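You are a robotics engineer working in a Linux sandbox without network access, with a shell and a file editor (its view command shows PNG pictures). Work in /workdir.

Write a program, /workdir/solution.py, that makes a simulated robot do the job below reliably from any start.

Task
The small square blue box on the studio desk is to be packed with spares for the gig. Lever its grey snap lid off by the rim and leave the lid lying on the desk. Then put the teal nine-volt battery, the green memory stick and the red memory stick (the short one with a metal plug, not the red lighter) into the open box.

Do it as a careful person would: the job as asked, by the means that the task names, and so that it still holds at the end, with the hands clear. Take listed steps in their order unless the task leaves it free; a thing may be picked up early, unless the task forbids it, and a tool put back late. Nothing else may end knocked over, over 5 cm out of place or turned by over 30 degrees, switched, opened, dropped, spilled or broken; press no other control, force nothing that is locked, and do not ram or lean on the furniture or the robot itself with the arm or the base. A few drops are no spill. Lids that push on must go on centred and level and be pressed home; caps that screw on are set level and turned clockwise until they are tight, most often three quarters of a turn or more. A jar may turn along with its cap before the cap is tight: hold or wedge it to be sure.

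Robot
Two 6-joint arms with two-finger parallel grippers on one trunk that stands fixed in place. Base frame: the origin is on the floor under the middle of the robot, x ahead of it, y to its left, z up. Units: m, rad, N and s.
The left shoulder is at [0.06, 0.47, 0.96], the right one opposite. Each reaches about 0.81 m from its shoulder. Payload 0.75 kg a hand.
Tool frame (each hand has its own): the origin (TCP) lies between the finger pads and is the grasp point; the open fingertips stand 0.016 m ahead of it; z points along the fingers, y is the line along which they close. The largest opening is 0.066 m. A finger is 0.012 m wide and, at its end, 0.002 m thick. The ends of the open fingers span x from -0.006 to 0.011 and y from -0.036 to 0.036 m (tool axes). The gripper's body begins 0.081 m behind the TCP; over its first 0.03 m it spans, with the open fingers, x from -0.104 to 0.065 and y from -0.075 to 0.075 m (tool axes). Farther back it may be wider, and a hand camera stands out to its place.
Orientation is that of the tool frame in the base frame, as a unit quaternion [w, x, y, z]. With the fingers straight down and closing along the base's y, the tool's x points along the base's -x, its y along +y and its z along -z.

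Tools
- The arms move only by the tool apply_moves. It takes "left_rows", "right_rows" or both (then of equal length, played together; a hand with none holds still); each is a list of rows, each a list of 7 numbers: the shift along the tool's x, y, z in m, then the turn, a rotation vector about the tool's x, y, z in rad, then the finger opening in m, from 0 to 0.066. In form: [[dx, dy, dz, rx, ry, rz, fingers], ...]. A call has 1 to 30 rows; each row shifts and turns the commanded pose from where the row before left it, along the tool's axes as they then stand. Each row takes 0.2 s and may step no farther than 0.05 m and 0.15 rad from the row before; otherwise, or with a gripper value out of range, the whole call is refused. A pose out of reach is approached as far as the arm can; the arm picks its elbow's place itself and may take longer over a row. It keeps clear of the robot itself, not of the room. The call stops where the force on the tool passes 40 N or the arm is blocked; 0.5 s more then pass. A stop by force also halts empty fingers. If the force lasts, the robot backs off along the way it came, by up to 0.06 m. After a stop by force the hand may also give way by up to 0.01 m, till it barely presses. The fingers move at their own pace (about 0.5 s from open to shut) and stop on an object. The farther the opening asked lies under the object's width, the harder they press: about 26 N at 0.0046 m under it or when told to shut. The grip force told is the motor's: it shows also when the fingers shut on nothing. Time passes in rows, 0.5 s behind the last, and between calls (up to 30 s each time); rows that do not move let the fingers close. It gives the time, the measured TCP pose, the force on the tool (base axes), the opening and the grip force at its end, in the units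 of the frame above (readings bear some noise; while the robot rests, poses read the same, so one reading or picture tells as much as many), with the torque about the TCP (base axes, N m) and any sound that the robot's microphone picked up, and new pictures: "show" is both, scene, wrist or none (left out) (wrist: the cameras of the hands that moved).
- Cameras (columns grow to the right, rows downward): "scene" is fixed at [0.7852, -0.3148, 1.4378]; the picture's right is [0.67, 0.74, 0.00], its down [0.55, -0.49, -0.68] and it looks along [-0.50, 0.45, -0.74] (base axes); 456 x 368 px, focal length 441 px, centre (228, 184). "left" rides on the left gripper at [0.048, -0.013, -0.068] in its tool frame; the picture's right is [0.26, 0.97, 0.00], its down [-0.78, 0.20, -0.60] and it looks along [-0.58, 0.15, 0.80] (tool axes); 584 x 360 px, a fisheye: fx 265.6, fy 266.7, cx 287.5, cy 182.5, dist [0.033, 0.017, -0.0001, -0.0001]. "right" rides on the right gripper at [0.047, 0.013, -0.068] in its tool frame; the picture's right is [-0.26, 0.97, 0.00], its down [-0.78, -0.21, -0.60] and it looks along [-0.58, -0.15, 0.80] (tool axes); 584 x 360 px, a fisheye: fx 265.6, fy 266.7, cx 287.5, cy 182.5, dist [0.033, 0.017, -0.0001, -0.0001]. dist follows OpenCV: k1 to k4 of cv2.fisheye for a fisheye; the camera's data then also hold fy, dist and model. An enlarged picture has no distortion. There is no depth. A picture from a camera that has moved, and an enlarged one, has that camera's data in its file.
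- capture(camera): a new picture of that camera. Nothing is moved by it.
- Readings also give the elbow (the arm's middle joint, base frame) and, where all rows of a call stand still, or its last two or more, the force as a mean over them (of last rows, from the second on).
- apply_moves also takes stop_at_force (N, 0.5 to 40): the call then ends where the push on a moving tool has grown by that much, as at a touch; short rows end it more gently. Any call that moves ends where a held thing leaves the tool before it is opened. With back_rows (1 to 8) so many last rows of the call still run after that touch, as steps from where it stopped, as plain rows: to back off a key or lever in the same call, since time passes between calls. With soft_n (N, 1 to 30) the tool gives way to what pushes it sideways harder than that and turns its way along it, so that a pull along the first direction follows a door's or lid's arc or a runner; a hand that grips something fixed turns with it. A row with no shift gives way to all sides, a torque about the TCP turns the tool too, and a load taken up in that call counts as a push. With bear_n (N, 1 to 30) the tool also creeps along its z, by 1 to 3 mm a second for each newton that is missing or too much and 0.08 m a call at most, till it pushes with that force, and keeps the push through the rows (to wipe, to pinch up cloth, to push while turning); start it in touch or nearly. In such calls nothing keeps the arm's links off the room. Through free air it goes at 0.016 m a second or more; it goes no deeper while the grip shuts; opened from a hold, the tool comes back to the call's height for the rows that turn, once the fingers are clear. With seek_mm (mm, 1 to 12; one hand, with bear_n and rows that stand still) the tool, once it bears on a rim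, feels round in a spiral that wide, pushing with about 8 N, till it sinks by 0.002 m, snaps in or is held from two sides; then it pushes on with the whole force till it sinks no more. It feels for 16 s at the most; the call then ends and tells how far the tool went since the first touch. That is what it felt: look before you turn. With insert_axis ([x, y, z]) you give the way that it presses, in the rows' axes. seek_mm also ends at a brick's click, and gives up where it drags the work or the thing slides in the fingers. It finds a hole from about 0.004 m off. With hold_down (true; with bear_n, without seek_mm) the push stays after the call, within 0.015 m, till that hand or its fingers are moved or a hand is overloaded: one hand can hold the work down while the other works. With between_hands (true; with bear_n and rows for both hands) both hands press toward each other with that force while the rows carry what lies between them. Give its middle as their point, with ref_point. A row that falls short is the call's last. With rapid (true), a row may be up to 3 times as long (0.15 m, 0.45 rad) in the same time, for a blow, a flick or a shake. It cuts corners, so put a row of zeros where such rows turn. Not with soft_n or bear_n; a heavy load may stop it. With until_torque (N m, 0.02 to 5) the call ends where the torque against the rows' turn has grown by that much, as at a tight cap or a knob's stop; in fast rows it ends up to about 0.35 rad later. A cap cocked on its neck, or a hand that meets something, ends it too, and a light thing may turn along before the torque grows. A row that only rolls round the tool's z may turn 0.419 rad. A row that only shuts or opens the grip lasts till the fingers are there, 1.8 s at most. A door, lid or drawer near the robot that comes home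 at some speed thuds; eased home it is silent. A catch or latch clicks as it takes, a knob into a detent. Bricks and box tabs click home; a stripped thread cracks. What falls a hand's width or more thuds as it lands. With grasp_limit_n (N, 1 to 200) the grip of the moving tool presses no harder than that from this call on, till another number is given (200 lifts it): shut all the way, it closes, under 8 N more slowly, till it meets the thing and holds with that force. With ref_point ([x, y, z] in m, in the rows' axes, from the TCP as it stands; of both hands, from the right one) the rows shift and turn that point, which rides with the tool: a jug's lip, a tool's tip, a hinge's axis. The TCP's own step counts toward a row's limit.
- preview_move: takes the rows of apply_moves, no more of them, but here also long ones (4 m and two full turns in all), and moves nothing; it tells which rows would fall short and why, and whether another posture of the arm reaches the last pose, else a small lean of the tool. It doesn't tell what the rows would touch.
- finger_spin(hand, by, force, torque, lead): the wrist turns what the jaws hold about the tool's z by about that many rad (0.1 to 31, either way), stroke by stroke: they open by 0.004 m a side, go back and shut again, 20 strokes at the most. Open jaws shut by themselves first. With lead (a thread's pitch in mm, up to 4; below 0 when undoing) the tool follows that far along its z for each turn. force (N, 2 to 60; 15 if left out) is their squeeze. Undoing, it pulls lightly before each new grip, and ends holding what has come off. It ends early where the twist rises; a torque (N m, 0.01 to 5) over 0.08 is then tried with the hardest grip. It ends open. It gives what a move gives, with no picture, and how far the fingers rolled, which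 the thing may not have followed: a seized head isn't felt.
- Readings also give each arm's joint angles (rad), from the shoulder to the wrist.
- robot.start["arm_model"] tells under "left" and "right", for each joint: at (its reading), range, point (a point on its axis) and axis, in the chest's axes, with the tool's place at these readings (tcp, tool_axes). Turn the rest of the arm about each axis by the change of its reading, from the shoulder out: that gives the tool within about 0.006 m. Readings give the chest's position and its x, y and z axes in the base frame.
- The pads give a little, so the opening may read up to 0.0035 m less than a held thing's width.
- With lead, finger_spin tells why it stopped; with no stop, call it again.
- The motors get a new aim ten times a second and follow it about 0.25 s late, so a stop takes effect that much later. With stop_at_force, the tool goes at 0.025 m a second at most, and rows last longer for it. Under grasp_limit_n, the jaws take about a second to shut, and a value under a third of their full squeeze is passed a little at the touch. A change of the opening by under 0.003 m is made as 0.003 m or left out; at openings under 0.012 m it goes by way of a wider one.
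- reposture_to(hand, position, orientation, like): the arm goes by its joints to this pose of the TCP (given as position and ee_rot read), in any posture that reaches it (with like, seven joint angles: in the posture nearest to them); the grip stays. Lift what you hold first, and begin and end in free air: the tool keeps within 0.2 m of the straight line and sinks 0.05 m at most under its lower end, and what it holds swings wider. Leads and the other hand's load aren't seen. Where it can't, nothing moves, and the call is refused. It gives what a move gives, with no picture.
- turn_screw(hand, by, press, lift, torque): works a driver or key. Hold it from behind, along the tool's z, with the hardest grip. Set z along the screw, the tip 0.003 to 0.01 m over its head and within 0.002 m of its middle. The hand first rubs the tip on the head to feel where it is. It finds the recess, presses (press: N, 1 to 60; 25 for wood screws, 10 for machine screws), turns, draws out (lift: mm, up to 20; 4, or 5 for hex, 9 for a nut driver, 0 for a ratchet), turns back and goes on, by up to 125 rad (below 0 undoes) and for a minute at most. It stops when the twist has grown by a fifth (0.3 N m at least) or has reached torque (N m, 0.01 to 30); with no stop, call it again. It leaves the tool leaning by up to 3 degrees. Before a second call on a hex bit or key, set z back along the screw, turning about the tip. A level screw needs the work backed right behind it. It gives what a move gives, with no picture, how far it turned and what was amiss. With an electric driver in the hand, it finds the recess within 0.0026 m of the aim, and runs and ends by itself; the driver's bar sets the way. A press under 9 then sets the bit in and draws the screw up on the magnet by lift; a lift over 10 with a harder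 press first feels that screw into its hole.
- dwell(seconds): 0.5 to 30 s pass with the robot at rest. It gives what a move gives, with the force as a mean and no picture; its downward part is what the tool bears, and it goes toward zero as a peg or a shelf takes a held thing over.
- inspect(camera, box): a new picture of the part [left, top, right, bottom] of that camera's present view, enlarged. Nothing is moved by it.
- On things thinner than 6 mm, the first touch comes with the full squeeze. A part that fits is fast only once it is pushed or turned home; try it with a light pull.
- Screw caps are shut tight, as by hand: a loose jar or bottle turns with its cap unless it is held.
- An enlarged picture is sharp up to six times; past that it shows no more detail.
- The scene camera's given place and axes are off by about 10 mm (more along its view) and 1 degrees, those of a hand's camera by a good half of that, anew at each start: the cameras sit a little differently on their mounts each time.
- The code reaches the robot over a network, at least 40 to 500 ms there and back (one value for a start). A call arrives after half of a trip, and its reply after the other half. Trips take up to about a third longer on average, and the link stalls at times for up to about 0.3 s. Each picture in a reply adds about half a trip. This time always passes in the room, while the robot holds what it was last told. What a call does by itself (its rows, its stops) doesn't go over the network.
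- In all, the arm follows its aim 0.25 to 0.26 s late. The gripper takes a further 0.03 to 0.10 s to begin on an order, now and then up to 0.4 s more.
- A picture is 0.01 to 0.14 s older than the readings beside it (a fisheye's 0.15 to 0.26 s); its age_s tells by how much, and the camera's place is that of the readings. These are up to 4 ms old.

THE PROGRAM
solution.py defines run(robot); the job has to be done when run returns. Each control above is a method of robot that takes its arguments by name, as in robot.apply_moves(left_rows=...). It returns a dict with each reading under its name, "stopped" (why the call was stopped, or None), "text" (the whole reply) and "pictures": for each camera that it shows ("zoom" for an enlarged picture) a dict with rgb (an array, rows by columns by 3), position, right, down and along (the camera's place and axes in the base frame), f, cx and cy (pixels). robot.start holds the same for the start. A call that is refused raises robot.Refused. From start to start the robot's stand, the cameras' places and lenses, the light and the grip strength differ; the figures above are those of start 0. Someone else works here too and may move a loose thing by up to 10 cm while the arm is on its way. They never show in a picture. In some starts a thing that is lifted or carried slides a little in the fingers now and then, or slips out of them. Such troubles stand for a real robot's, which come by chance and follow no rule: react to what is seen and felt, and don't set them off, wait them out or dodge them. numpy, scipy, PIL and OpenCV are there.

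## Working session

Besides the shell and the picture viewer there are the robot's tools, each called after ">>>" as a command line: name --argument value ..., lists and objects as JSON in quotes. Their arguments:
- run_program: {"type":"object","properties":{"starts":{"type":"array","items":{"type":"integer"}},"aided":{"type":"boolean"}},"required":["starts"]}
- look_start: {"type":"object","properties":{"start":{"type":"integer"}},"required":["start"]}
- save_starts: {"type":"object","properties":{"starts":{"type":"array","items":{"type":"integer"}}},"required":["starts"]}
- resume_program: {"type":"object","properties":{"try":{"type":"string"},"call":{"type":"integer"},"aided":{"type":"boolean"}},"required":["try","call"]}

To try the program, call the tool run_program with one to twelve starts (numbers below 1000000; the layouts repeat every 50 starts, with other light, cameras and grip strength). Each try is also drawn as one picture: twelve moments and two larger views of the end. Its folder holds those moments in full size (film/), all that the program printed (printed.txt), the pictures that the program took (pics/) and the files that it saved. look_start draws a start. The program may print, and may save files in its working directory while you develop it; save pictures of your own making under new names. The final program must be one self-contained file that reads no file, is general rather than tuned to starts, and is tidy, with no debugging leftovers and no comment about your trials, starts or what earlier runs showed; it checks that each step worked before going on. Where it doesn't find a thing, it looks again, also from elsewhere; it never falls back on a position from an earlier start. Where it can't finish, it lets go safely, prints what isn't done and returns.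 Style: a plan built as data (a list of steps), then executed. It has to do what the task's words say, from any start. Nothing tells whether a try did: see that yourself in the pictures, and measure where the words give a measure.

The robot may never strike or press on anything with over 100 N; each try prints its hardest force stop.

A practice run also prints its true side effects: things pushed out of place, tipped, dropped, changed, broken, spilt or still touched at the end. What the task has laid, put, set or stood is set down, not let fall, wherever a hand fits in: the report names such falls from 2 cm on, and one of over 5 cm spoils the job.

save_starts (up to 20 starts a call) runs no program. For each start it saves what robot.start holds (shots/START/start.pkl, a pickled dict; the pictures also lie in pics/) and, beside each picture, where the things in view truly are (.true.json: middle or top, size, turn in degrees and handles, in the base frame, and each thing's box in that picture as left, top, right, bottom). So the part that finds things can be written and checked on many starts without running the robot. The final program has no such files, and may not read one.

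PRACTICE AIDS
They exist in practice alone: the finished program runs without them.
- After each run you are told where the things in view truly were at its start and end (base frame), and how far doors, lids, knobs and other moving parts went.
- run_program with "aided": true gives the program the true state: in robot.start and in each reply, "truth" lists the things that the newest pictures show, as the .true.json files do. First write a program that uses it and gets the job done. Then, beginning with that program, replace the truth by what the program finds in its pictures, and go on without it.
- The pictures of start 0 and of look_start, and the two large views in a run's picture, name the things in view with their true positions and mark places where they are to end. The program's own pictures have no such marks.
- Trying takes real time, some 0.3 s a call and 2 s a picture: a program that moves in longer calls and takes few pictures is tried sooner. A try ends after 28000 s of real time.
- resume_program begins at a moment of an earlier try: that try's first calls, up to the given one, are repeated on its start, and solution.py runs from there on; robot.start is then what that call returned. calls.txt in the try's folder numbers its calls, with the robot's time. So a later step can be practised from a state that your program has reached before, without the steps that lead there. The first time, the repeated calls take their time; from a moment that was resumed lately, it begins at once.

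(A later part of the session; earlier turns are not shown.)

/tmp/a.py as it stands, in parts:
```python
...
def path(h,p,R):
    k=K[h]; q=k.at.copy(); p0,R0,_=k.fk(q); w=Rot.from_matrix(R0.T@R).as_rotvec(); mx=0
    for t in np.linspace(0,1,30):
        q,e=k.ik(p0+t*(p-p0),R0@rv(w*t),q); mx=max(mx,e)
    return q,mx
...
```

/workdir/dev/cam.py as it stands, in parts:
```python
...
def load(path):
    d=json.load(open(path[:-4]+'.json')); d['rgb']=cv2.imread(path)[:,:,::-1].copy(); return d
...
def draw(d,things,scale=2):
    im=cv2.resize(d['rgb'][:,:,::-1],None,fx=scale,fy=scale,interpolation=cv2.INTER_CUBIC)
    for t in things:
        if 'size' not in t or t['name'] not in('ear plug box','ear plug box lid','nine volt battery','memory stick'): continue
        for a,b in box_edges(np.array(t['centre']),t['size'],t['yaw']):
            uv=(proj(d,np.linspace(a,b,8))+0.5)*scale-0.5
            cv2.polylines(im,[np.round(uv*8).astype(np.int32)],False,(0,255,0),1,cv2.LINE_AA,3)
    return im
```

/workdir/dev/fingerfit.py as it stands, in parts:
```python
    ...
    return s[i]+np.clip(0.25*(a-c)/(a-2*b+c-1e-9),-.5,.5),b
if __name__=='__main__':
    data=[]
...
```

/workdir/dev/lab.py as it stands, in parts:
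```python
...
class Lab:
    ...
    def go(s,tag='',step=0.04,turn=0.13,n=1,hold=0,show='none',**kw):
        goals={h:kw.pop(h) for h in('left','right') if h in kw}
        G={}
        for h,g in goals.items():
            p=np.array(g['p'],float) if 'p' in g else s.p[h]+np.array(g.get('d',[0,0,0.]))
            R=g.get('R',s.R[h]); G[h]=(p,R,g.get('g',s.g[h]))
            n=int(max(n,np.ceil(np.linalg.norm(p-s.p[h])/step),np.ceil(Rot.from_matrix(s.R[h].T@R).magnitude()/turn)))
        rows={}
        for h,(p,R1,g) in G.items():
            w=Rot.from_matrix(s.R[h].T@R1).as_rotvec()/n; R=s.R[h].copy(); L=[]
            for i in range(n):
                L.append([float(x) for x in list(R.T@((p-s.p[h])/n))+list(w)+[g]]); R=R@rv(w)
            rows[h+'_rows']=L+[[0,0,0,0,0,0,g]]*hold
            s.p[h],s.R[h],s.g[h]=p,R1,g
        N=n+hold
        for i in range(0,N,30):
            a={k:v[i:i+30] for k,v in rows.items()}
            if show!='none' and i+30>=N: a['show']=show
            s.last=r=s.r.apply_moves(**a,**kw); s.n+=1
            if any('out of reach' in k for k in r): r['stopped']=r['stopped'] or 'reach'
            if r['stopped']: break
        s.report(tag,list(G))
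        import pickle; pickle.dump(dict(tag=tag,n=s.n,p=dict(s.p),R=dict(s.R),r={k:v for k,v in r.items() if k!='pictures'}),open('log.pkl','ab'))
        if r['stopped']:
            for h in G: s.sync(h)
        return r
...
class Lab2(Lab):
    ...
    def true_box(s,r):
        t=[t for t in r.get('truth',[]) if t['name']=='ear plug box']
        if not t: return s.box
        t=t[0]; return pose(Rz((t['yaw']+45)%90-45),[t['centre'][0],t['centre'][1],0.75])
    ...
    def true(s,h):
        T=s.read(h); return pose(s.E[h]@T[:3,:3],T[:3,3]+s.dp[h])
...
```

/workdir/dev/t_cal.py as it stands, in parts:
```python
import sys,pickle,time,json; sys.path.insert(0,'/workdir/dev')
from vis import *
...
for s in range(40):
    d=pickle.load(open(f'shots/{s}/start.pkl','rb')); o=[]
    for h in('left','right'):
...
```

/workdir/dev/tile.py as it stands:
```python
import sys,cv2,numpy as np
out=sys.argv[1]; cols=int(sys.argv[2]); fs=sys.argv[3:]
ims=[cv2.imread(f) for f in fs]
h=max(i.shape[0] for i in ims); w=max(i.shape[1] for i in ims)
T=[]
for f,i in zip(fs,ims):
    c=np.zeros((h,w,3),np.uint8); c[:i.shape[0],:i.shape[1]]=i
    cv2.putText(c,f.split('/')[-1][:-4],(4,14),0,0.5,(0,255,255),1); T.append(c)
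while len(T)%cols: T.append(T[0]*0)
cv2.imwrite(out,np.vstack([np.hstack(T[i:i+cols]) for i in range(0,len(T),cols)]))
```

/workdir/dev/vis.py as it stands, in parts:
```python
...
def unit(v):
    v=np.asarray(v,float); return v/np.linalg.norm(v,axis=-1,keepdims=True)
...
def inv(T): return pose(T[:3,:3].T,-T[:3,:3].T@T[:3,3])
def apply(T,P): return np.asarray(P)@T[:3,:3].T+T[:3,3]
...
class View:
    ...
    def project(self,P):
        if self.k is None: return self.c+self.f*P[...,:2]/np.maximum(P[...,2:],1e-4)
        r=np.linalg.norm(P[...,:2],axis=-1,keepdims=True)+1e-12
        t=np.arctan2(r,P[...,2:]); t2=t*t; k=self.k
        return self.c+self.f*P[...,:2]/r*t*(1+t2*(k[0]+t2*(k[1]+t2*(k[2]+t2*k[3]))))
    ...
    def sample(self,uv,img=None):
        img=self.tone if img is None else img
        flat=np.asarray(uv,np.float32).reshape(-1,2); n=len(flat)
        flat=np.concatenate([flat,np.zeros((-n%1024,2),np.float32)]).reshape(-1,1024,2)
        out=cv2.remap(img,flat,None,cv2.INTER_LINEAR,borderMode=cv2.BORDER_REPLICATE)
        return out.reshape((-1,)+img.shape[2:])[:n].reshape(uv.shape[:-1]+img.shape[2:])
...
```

View /workdir/viz/t.png

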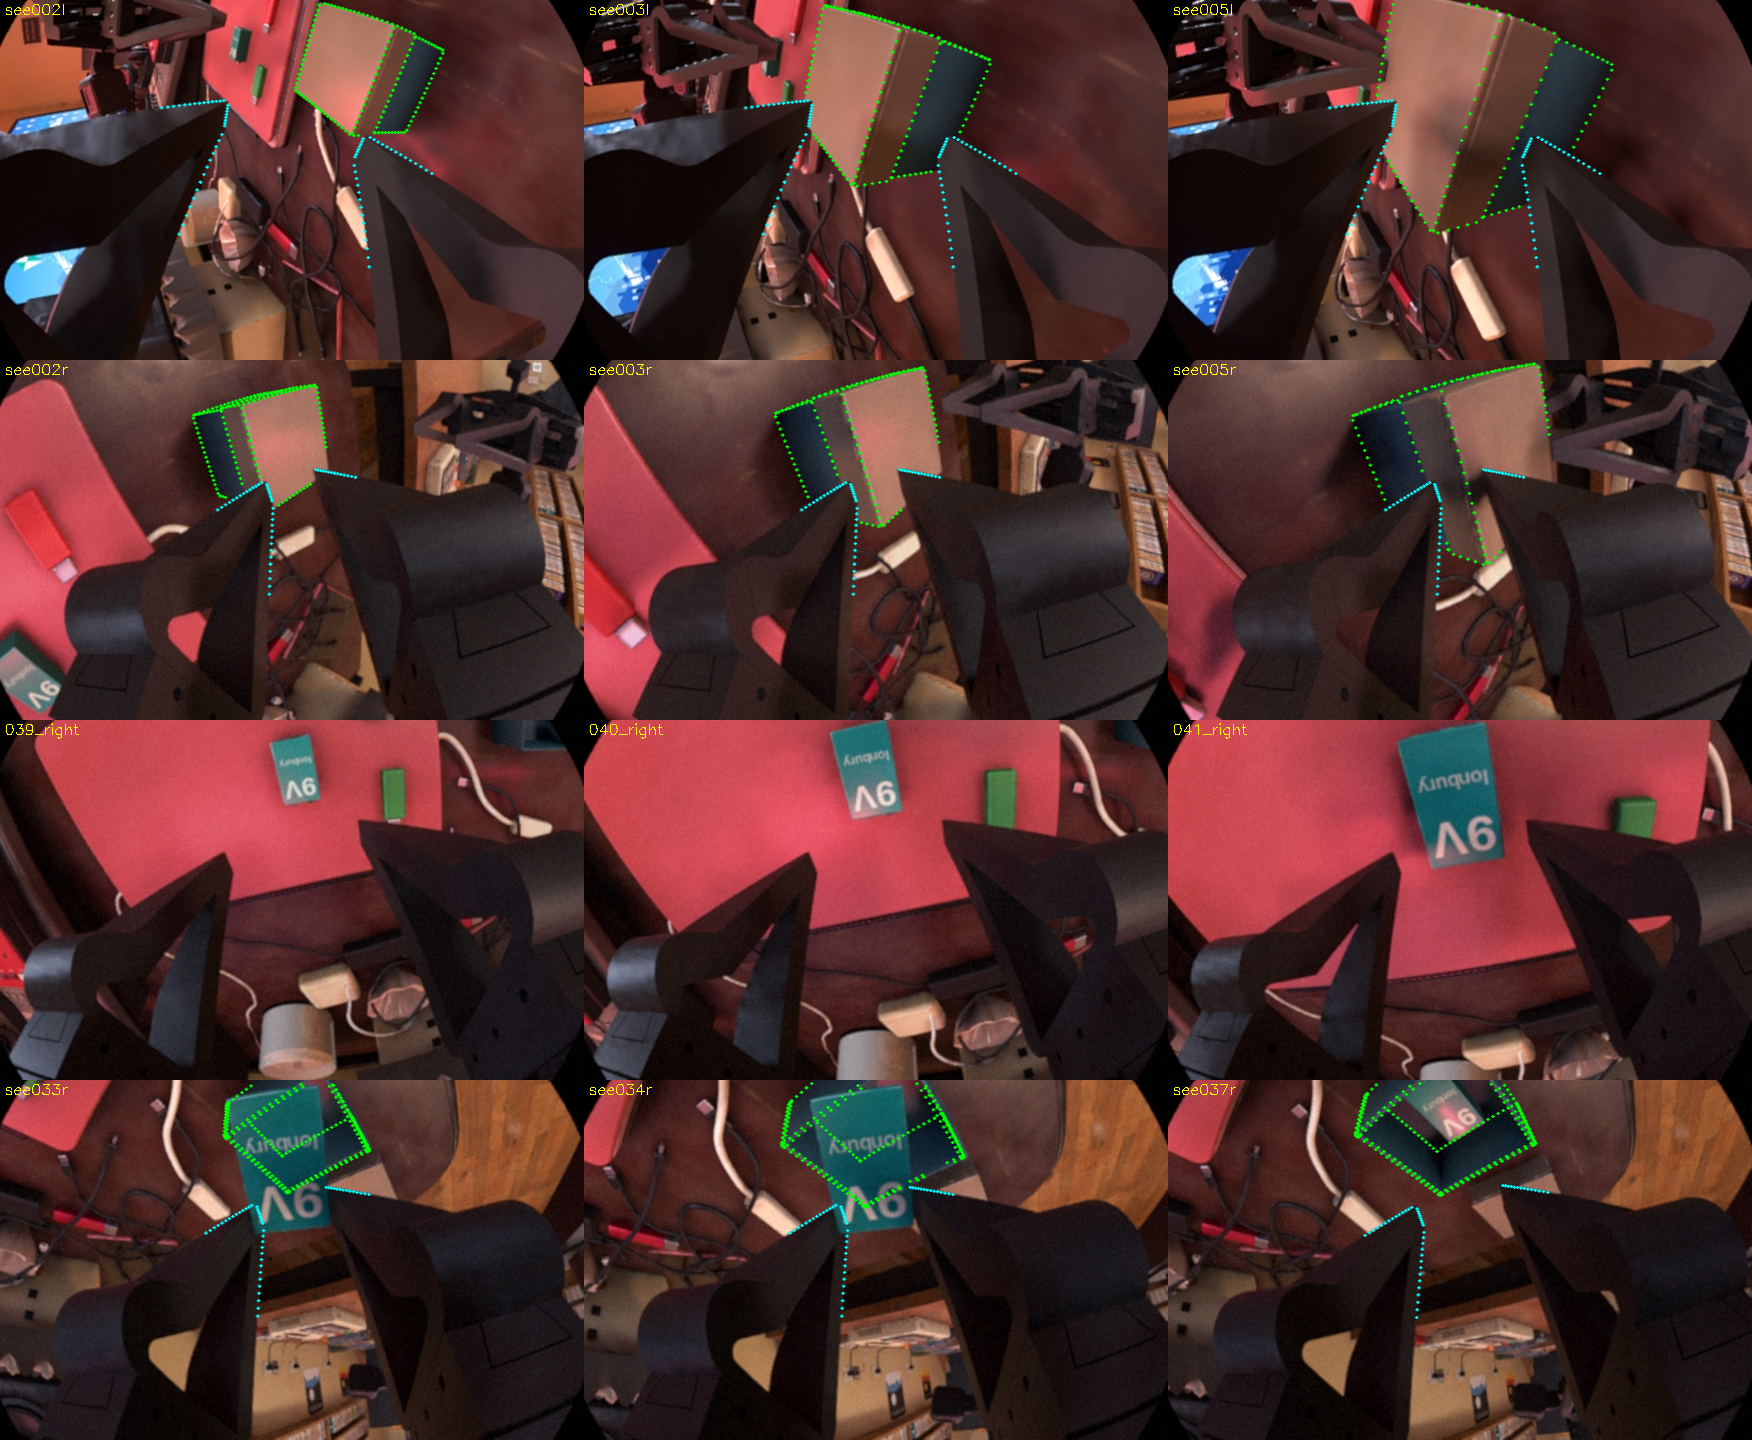

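```bash
cd /workdir; cat > dev/stats.py <<'E'
import sys,json,pickle,numpy as np,cv2
sys.path.insert(0,'/workdir/dev')
from vis import *
np.set_printoptions(precision=2,suppress=True,linewidth=200)
def things(s,c):
    d=json.load(open(f'/workdir/shots/{s}/pics/000_{c}.true.json'))
    L=[v for v in d.values() if isinstance(v,list) and v and isinstance(v[0],dict)][0]
    return L
def truths(s):
    o={}
    for c in('scene','left','right'):
        for t in things(s,c):
            if t['name']=='ear plug box': o['box']=t
            if t['name']=='nine volt battery': o['battery']=t
    b=np.array(o['box']['centre'])
    o={'box':b*[1,1,0]+[0,0,.75],'battery':b*[1,1,0]+[.04,-.22,.783],'red':b*[1,1,0]+[-.014,-.16,.783],'green':b*[1,1,0]+[.076,-.15,.783]}
    return o
if __name__=='__main__':
    S={k:[] for k in('wall','lid','skirt','battery','red','green','laptop','plug','desk')}
    for s in range(40):
        st=pickle.load(open(f'shots/{s}/start.pkl','rb')); tr=truths(s)
        for c in('scene','left','right'):
            v=View(st['pictures'][c]); C=inv(v.told); eye=v.told[:3,3]
            for t in things(s,c):
                if 'box' not in t or 'size' not in t: continue
                ce=np.array(t['centre']); n=t['name']
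                if n not in('ear plug box','ear plug box lid','nine volt battery','memory stick'): continue
                sz=np.array(t['size'])[[1,0,2]]
                K=ce+np.array([[a,b,e] for a in(-.5,.5) for b in(-.5,.5) for e in(-.5,.5)])*sz
                if n=='ear plug box': continue
                uv=v.project(apply(C,K)); bb=np.array(t['box'],float)
                if bb[0]<2 or bb[1]<2 or bb[2]>v.w-2 or bb[3]>v.h-2: continue
                ext=uv.max(0)-uv.min(0)
                if abs(ext-(bb[2:]-bb[:2])).max()>0.15*ext.max()+2: continue
                sh=(bb[:2]+bb[2:])/2-(uv.max(0)+uv.min(0))/2-.5
                def col(P):
                    q=v.project(apply(C,np.array(P)))+sh
                    return np.median(v.sample(q,v.rgb.astype(np.float32)),0)
                g=np.array([[a,b,0] for a in(-1,-.5,0,.5,1) for b in(-1,0,1)])
                if n=='ear plug box lid':
                    S['lid'].append((s,c,col(ce+[0,0,.011]+g*.02)))
                    for d in([1,0,0],[-1,0,0],[0,1,0],[0,-1,0]):
                        d=np.array(d); u=np.cross(d,[0,0,1])
                        if unit(eye-ce-d*.035)@d>0.3:
                            S['wall'].append((s,c,col([ce+d*.035+u*a+[0,0,z] for a in(-.02,0,.02) for z in(-.04,-.03)])))
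                            S['skirt'].append((s,c,col([ce+d*.036+u*a for a in(-.02,0,.02)])))
                elif n=='nine volt battery':
                    S['battery'].append((s,c,col(ce+[-.012,0,.0085]+g*.006))); S['laptop'].append((s,c,col(ce+[-.04,0,-.0085]+g*.006)))
                else:
                    k='red' if abs(ce[0]-tr['red'][0])<.02 else 'green'
                    S[k].append((s,c,col(ce+[-.006,0,.004]+g*[.01,.003,0]))); S['plug'].append((s,c,col(ce+[.021,0,.002]+g*.001)))
    im=np.full((900,1500,3),255,np.uint8)
    P=lambda a,b:(int(650+a*330),int(500-b*330))
    for a in np.arange(-2,2.6,.5): cv2.line(im,P(a,-2),P(a,2),(200,200,200)); cv2.putText(im,str(a),P(a,-1.15),0,.5,(0,0,0))
    for a in np.arange(-1,1.6,.5): cv2.line(im,P(-2,a),P(3,a),(200,200,200)); cv2.putText(im,str(a),P(-1.9,a),0,.5,(0,0,0))
    for k,L in S.items():
        if not L: continue
        A=np.array([l[2] for l in L]); print(k,len(A),np.percentile(A,[5,50,95],axis=0).round().tolist())
        for s,c,x in L:
            l=np.log(x+8); p=P(l[0]-l[1],l[1]-l[2])
            cv2.putText(im,{'wall':'W','lid':'L','skirt':'s','battery':'B','red':'R','green':'G','laptop':'o','plug':'p'}[k],p,0,.45,tuple(int(i) for i in x[::-1]*.85),2 if c!='scene' else 1)
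    cv2.imwrite('viz/t.png',im)
E
python3 dev/stats.py
```

```text
wall 95 [[22.0, 19.0, 28.0], [35.0, 37.0, 45.0], [55.0, 62.0, 83.0]]
lid 81 [[47.0, 30.0, 23.0], [192.0, 124.0, 108.0], [237.0, 157.0, 145.0]]
skirt 95 [[42.0, 33.0, 31.0], [100.0, 60.0, 57.0], [141.0, 99.0, 95.0]]
battery 94 [[47.0, 130.0, 129.0], [93.0, 166.0, 169.0], [200.0, 227.0, 240.0]]
red 97 [[212.0, 44.0, 45.0], [243.0, 67.0, 71.0], [255.0, 106.0, 108.0]]
green 85 [[70.0, 121.0, 66.0], [92.0, 153.0, 86.0], [137.0, 191.0, 122.0]]
laptop 94 [[202.0, 71.0, 80.0], [240.0, 99.0, 114.0], [255.0, 175.0, 192.0]]
plug 182 [[131.0, 89.0, 91.0], [218.0, 140.0, 151.0], [255.0, 250.0, 251.0]]
```

View /workdir/viz/t.png

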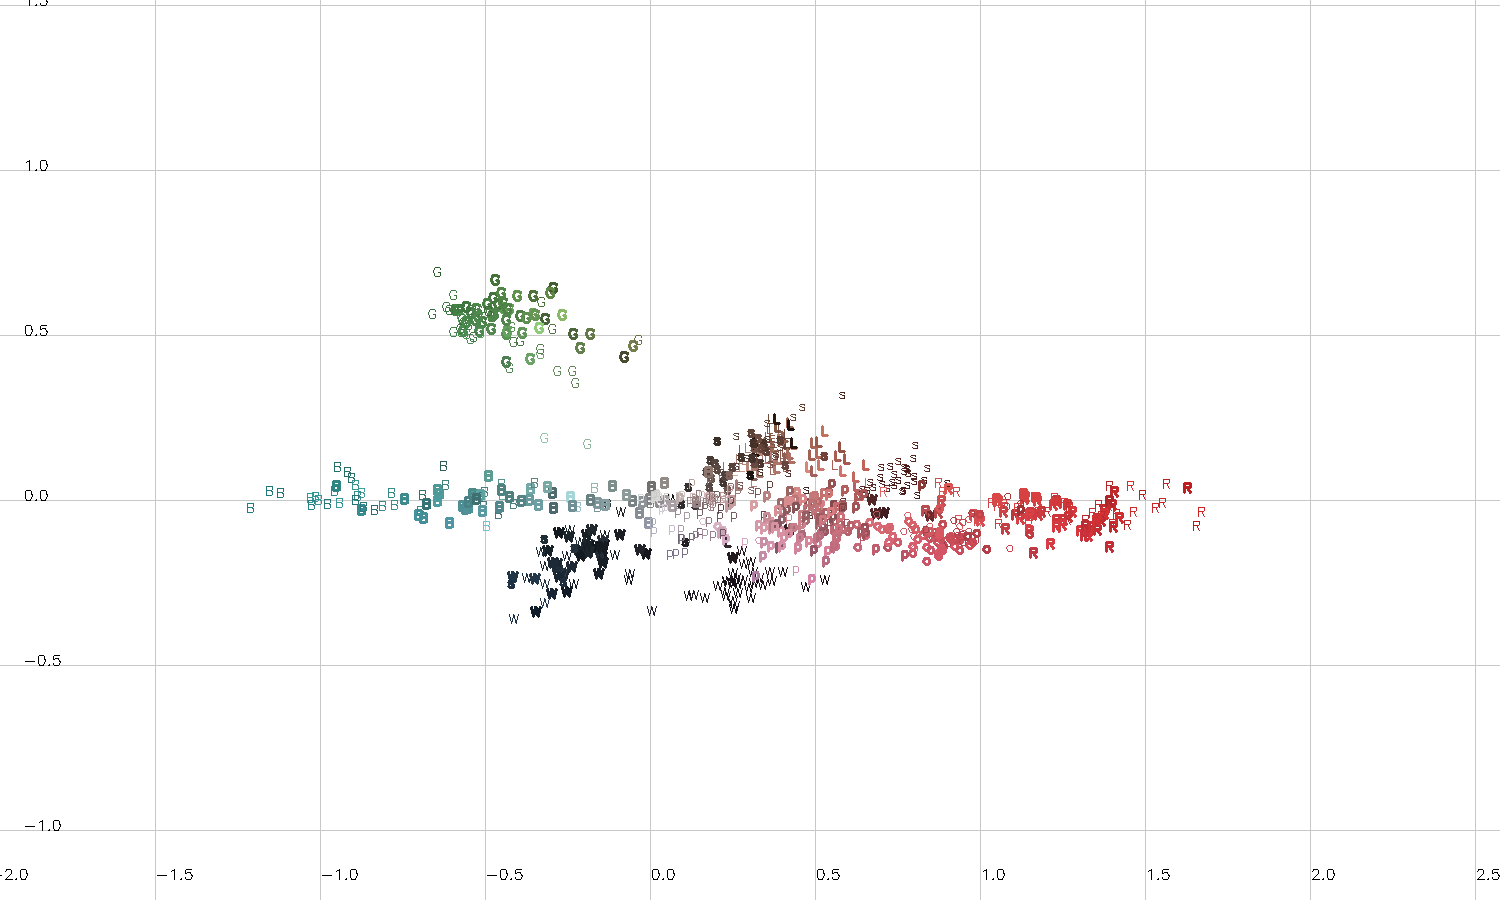

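```bash
cd /workdir; python3 - <<'E'
import pickle,numpy as np
np.set_printoptions(precision=3,suppress=True,linewidth=200)
st=pickle.load(open('shots/5/start.pkl','rb'))
print([k for k in st])
for h in('left','right'):
    m=st['arm_model'][h]
    for k,v in m.items(): print(h,k,np.array(v).tolist() if not isinstance(v,str) else v)
print({k:(v if k!='rgb' else 0) for k,v in st['pictures']['left'].items()})
for s in range(0,40,3):
    st=pickle.load(open(f'shots/{s}/start.pkl','rb')); print(s,st['left_position'],st['right_position'],st['chest position'],st['pictures']['scene']['position'])
E
python3 dev/tile.py viz/t.png 3 runs/022_start5/pics/0{45,47,48,51,52,53,55,57,59,63,64,74}_right.png
```

```text
['stopped', 'text', 'time', 'left_position', 'left_ee_rot', 'left_ft_force', 'left_moment', 'left_gripper_width', 'left_finger_force', 'left_joint angles', 'left_elbow', 'right_position', 'right_ee_rot', 'right_ft_force', 'right_moment', 'right_gripper_width', 'right_finger_force', 'right_joint angles', 'right_elbow', 'chest position', 'chest axes', 'pictures', 'arm_model']
left at [0.87616, 0.13631, 0.0, 1.31284, 0.00157, 1.70606, 0.87476]
left range [[-3.05433, 3.05433], [-1.81514, 1.22173], [0.0, 0.0], [0.03491, 3.10669], [-3.05433, 3.05433], [-1.8326, 2.19911], [-3.05433, 3.05433]]
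left point [[0.06, 0.47, -0.048], [0.06, 0.47, 0.0], [0.06, 0.47, 0.0], [0.1238, 0.3934, 0.2891], [0.2509, 0.2408, 0.3134], [0.3144, 0.1646, 0.3255], [0.3134, 0.1656, 0.2208]]
left axis [[0.0, 0.0, -1.0], [0.7683, 0.6401, 0.0], [0.0, 0.0, 0.0], [0.7683, 0.6401, 0.0], [-0.6353, 0.7626, -0.1214], [0.7684, 0.6399, -0.0015], [0.0098, -0.0095, 0.9999]]
left slides [False, False, False, False, False, False, False]
left tcp [0.3126, 0.1665, 0.1258]
left tool_axes [[-1.0, 0.0008, 0.009], [0.0008, 1.0, 0.0095], [-0.009, 0.0095, -0.9999]]
right at [0.9149, 0.33702, 0.0, 1.1685, 0.00017, 1.64794, 0.91473]
right range [[-3.05433, 3.05433], [-1.81514, 1.22173], [0.0, 0.0], [0.03491, 3.10669], [-3.05433, 3.05433], [-1.8326, 2.19911], [-3.05433, 3.05433]]
right point [[0.06, -0.47, -0.0481], [0.06, -0.47, 0.0], [0.06, -0.47, 0.0], [0.1548, -0.3469, 0.2634], [0.2765, -0.1887, 0.2765], [0.3374, -0.1096, 0.283], [0.3366, -0.1106, 0.1783]]
right axis [[0.0, 0.0, 1.0], [-0.7925, 0.6099, 0.0], [0.0, 0.0, 0.0], [-0.7925, 0.6099, 0.0], [0.6086, 0.7908, 0.0653], [-0.7925, 0.6099, 0.0001], [-0.0073, -0.0093, -0.9999]]
right slides [False, False, False, False, False, False, False]
right tcp [0.336, -0.1115, 0.0833]
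right tool_axes [[-1.0, 0.0006, 0.0065], [0.0005, 1.0, -0.0093], [-0.0065, -0.0093, -0.9999]]
{'position': array([0.266, 0.152, 1.154]), 'right': array([-0.256,  0.967,  0.013]), 'down': array([0.781, 0.199, 0.592]), 'along': array([ 0.569,  0.162, -0.806]), 'f': 265.6, 'cx': 287.5, 'cy': 182.5, 'fy': 266.7, 'dist': array([ 0.033,  0.017, -0.   , -0.   ]), 'model': 'fisheye', 'age_s': 0.199, 'rgb': 0}
0 [0.3322, 0.1238, 1.0397] [0.335, -0.1133, 0.978] [-0.0001, 0.0, 0.9598] [ 0.785 -0.315  1.438]
3 [0.4463, 0.3084, 1.0083] [0.3399, -0.0984, 0.9778] [-0.0001, -0.0001, 0.9602] [0.782 0.47  1.397]
6 [0.3701, 0.1951, 1.0141] [0.3271, -0.1357, 1.0215] [-0.0, 0.0002, 0.96] [ 0.869 -0.027  1.479]
9 [0.4013, 0.2379, 1.0302] [0.2806, -0.0711, 1.066] [0.0, -0.0002, 0.9599] [0.881 0.248 1.371]
12 [0.2621, 0.1252, 1.0798] [0.3225, -0.1471, 1.0558] [-0.0, -0.0, 0.96] [ 0.873 -0.178  1.437]
15 [0.3094, 0.1733, 1.0839] [0.3447, -0.0809, 1.0348] [-0.0002, -0.0, 0.96] [0.888 0.12  1.403]
18 [0.3695, 0.1963, 1.0356] [0.2711, -0.1032, 1.0819] [-0.0, -0.0001, 0.9601] [0.919 0.207 1.397]
21 [0.3134, 0.1654, 1.0692] [0.2833, -0.0611, 1.0449] [-0.0, -0.0, 0.96] [0.932 0.297 1.277]
24 [0.3189, 0.1542, 1.0291] [0.3328, -0.1198, 1.0483] [-0.0, 0.0001, 0.9599] [0.282 0.869 1.546]
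27 [0.3559, 0.2206, 1.0654] [0.3368, -0.1062, 1.0063] [0.0001, -0.0, 0.9599] [0.801 0.194 1.474]
30 [0.3634, 0.2079, 1.0074] [0.2855, -0.0527, 1.0689] [-0.0001, -0.0002, 0.9598] [0.875 0.043 1.47 ]
33 [0.3246, 0.1416, 1.0167] [0.3628, -0.2081, 1.0164] [-0.0, -0.0003, 0.9602] [ 0.8   -0.439  1.313]
36 [0.3577, 0.2165, 1.03] [0.3404, -0.0978, 1.0069] [0.0, -0.0, 0.9599] [ 0.862 -0.536  1.646]
39 [0.4047, 0.1817, 0.9778] [0.3361, -0.111, 0.9776] [0.0, -0.0001, 0.96] [ 0.649 -0.326  1.456]
```

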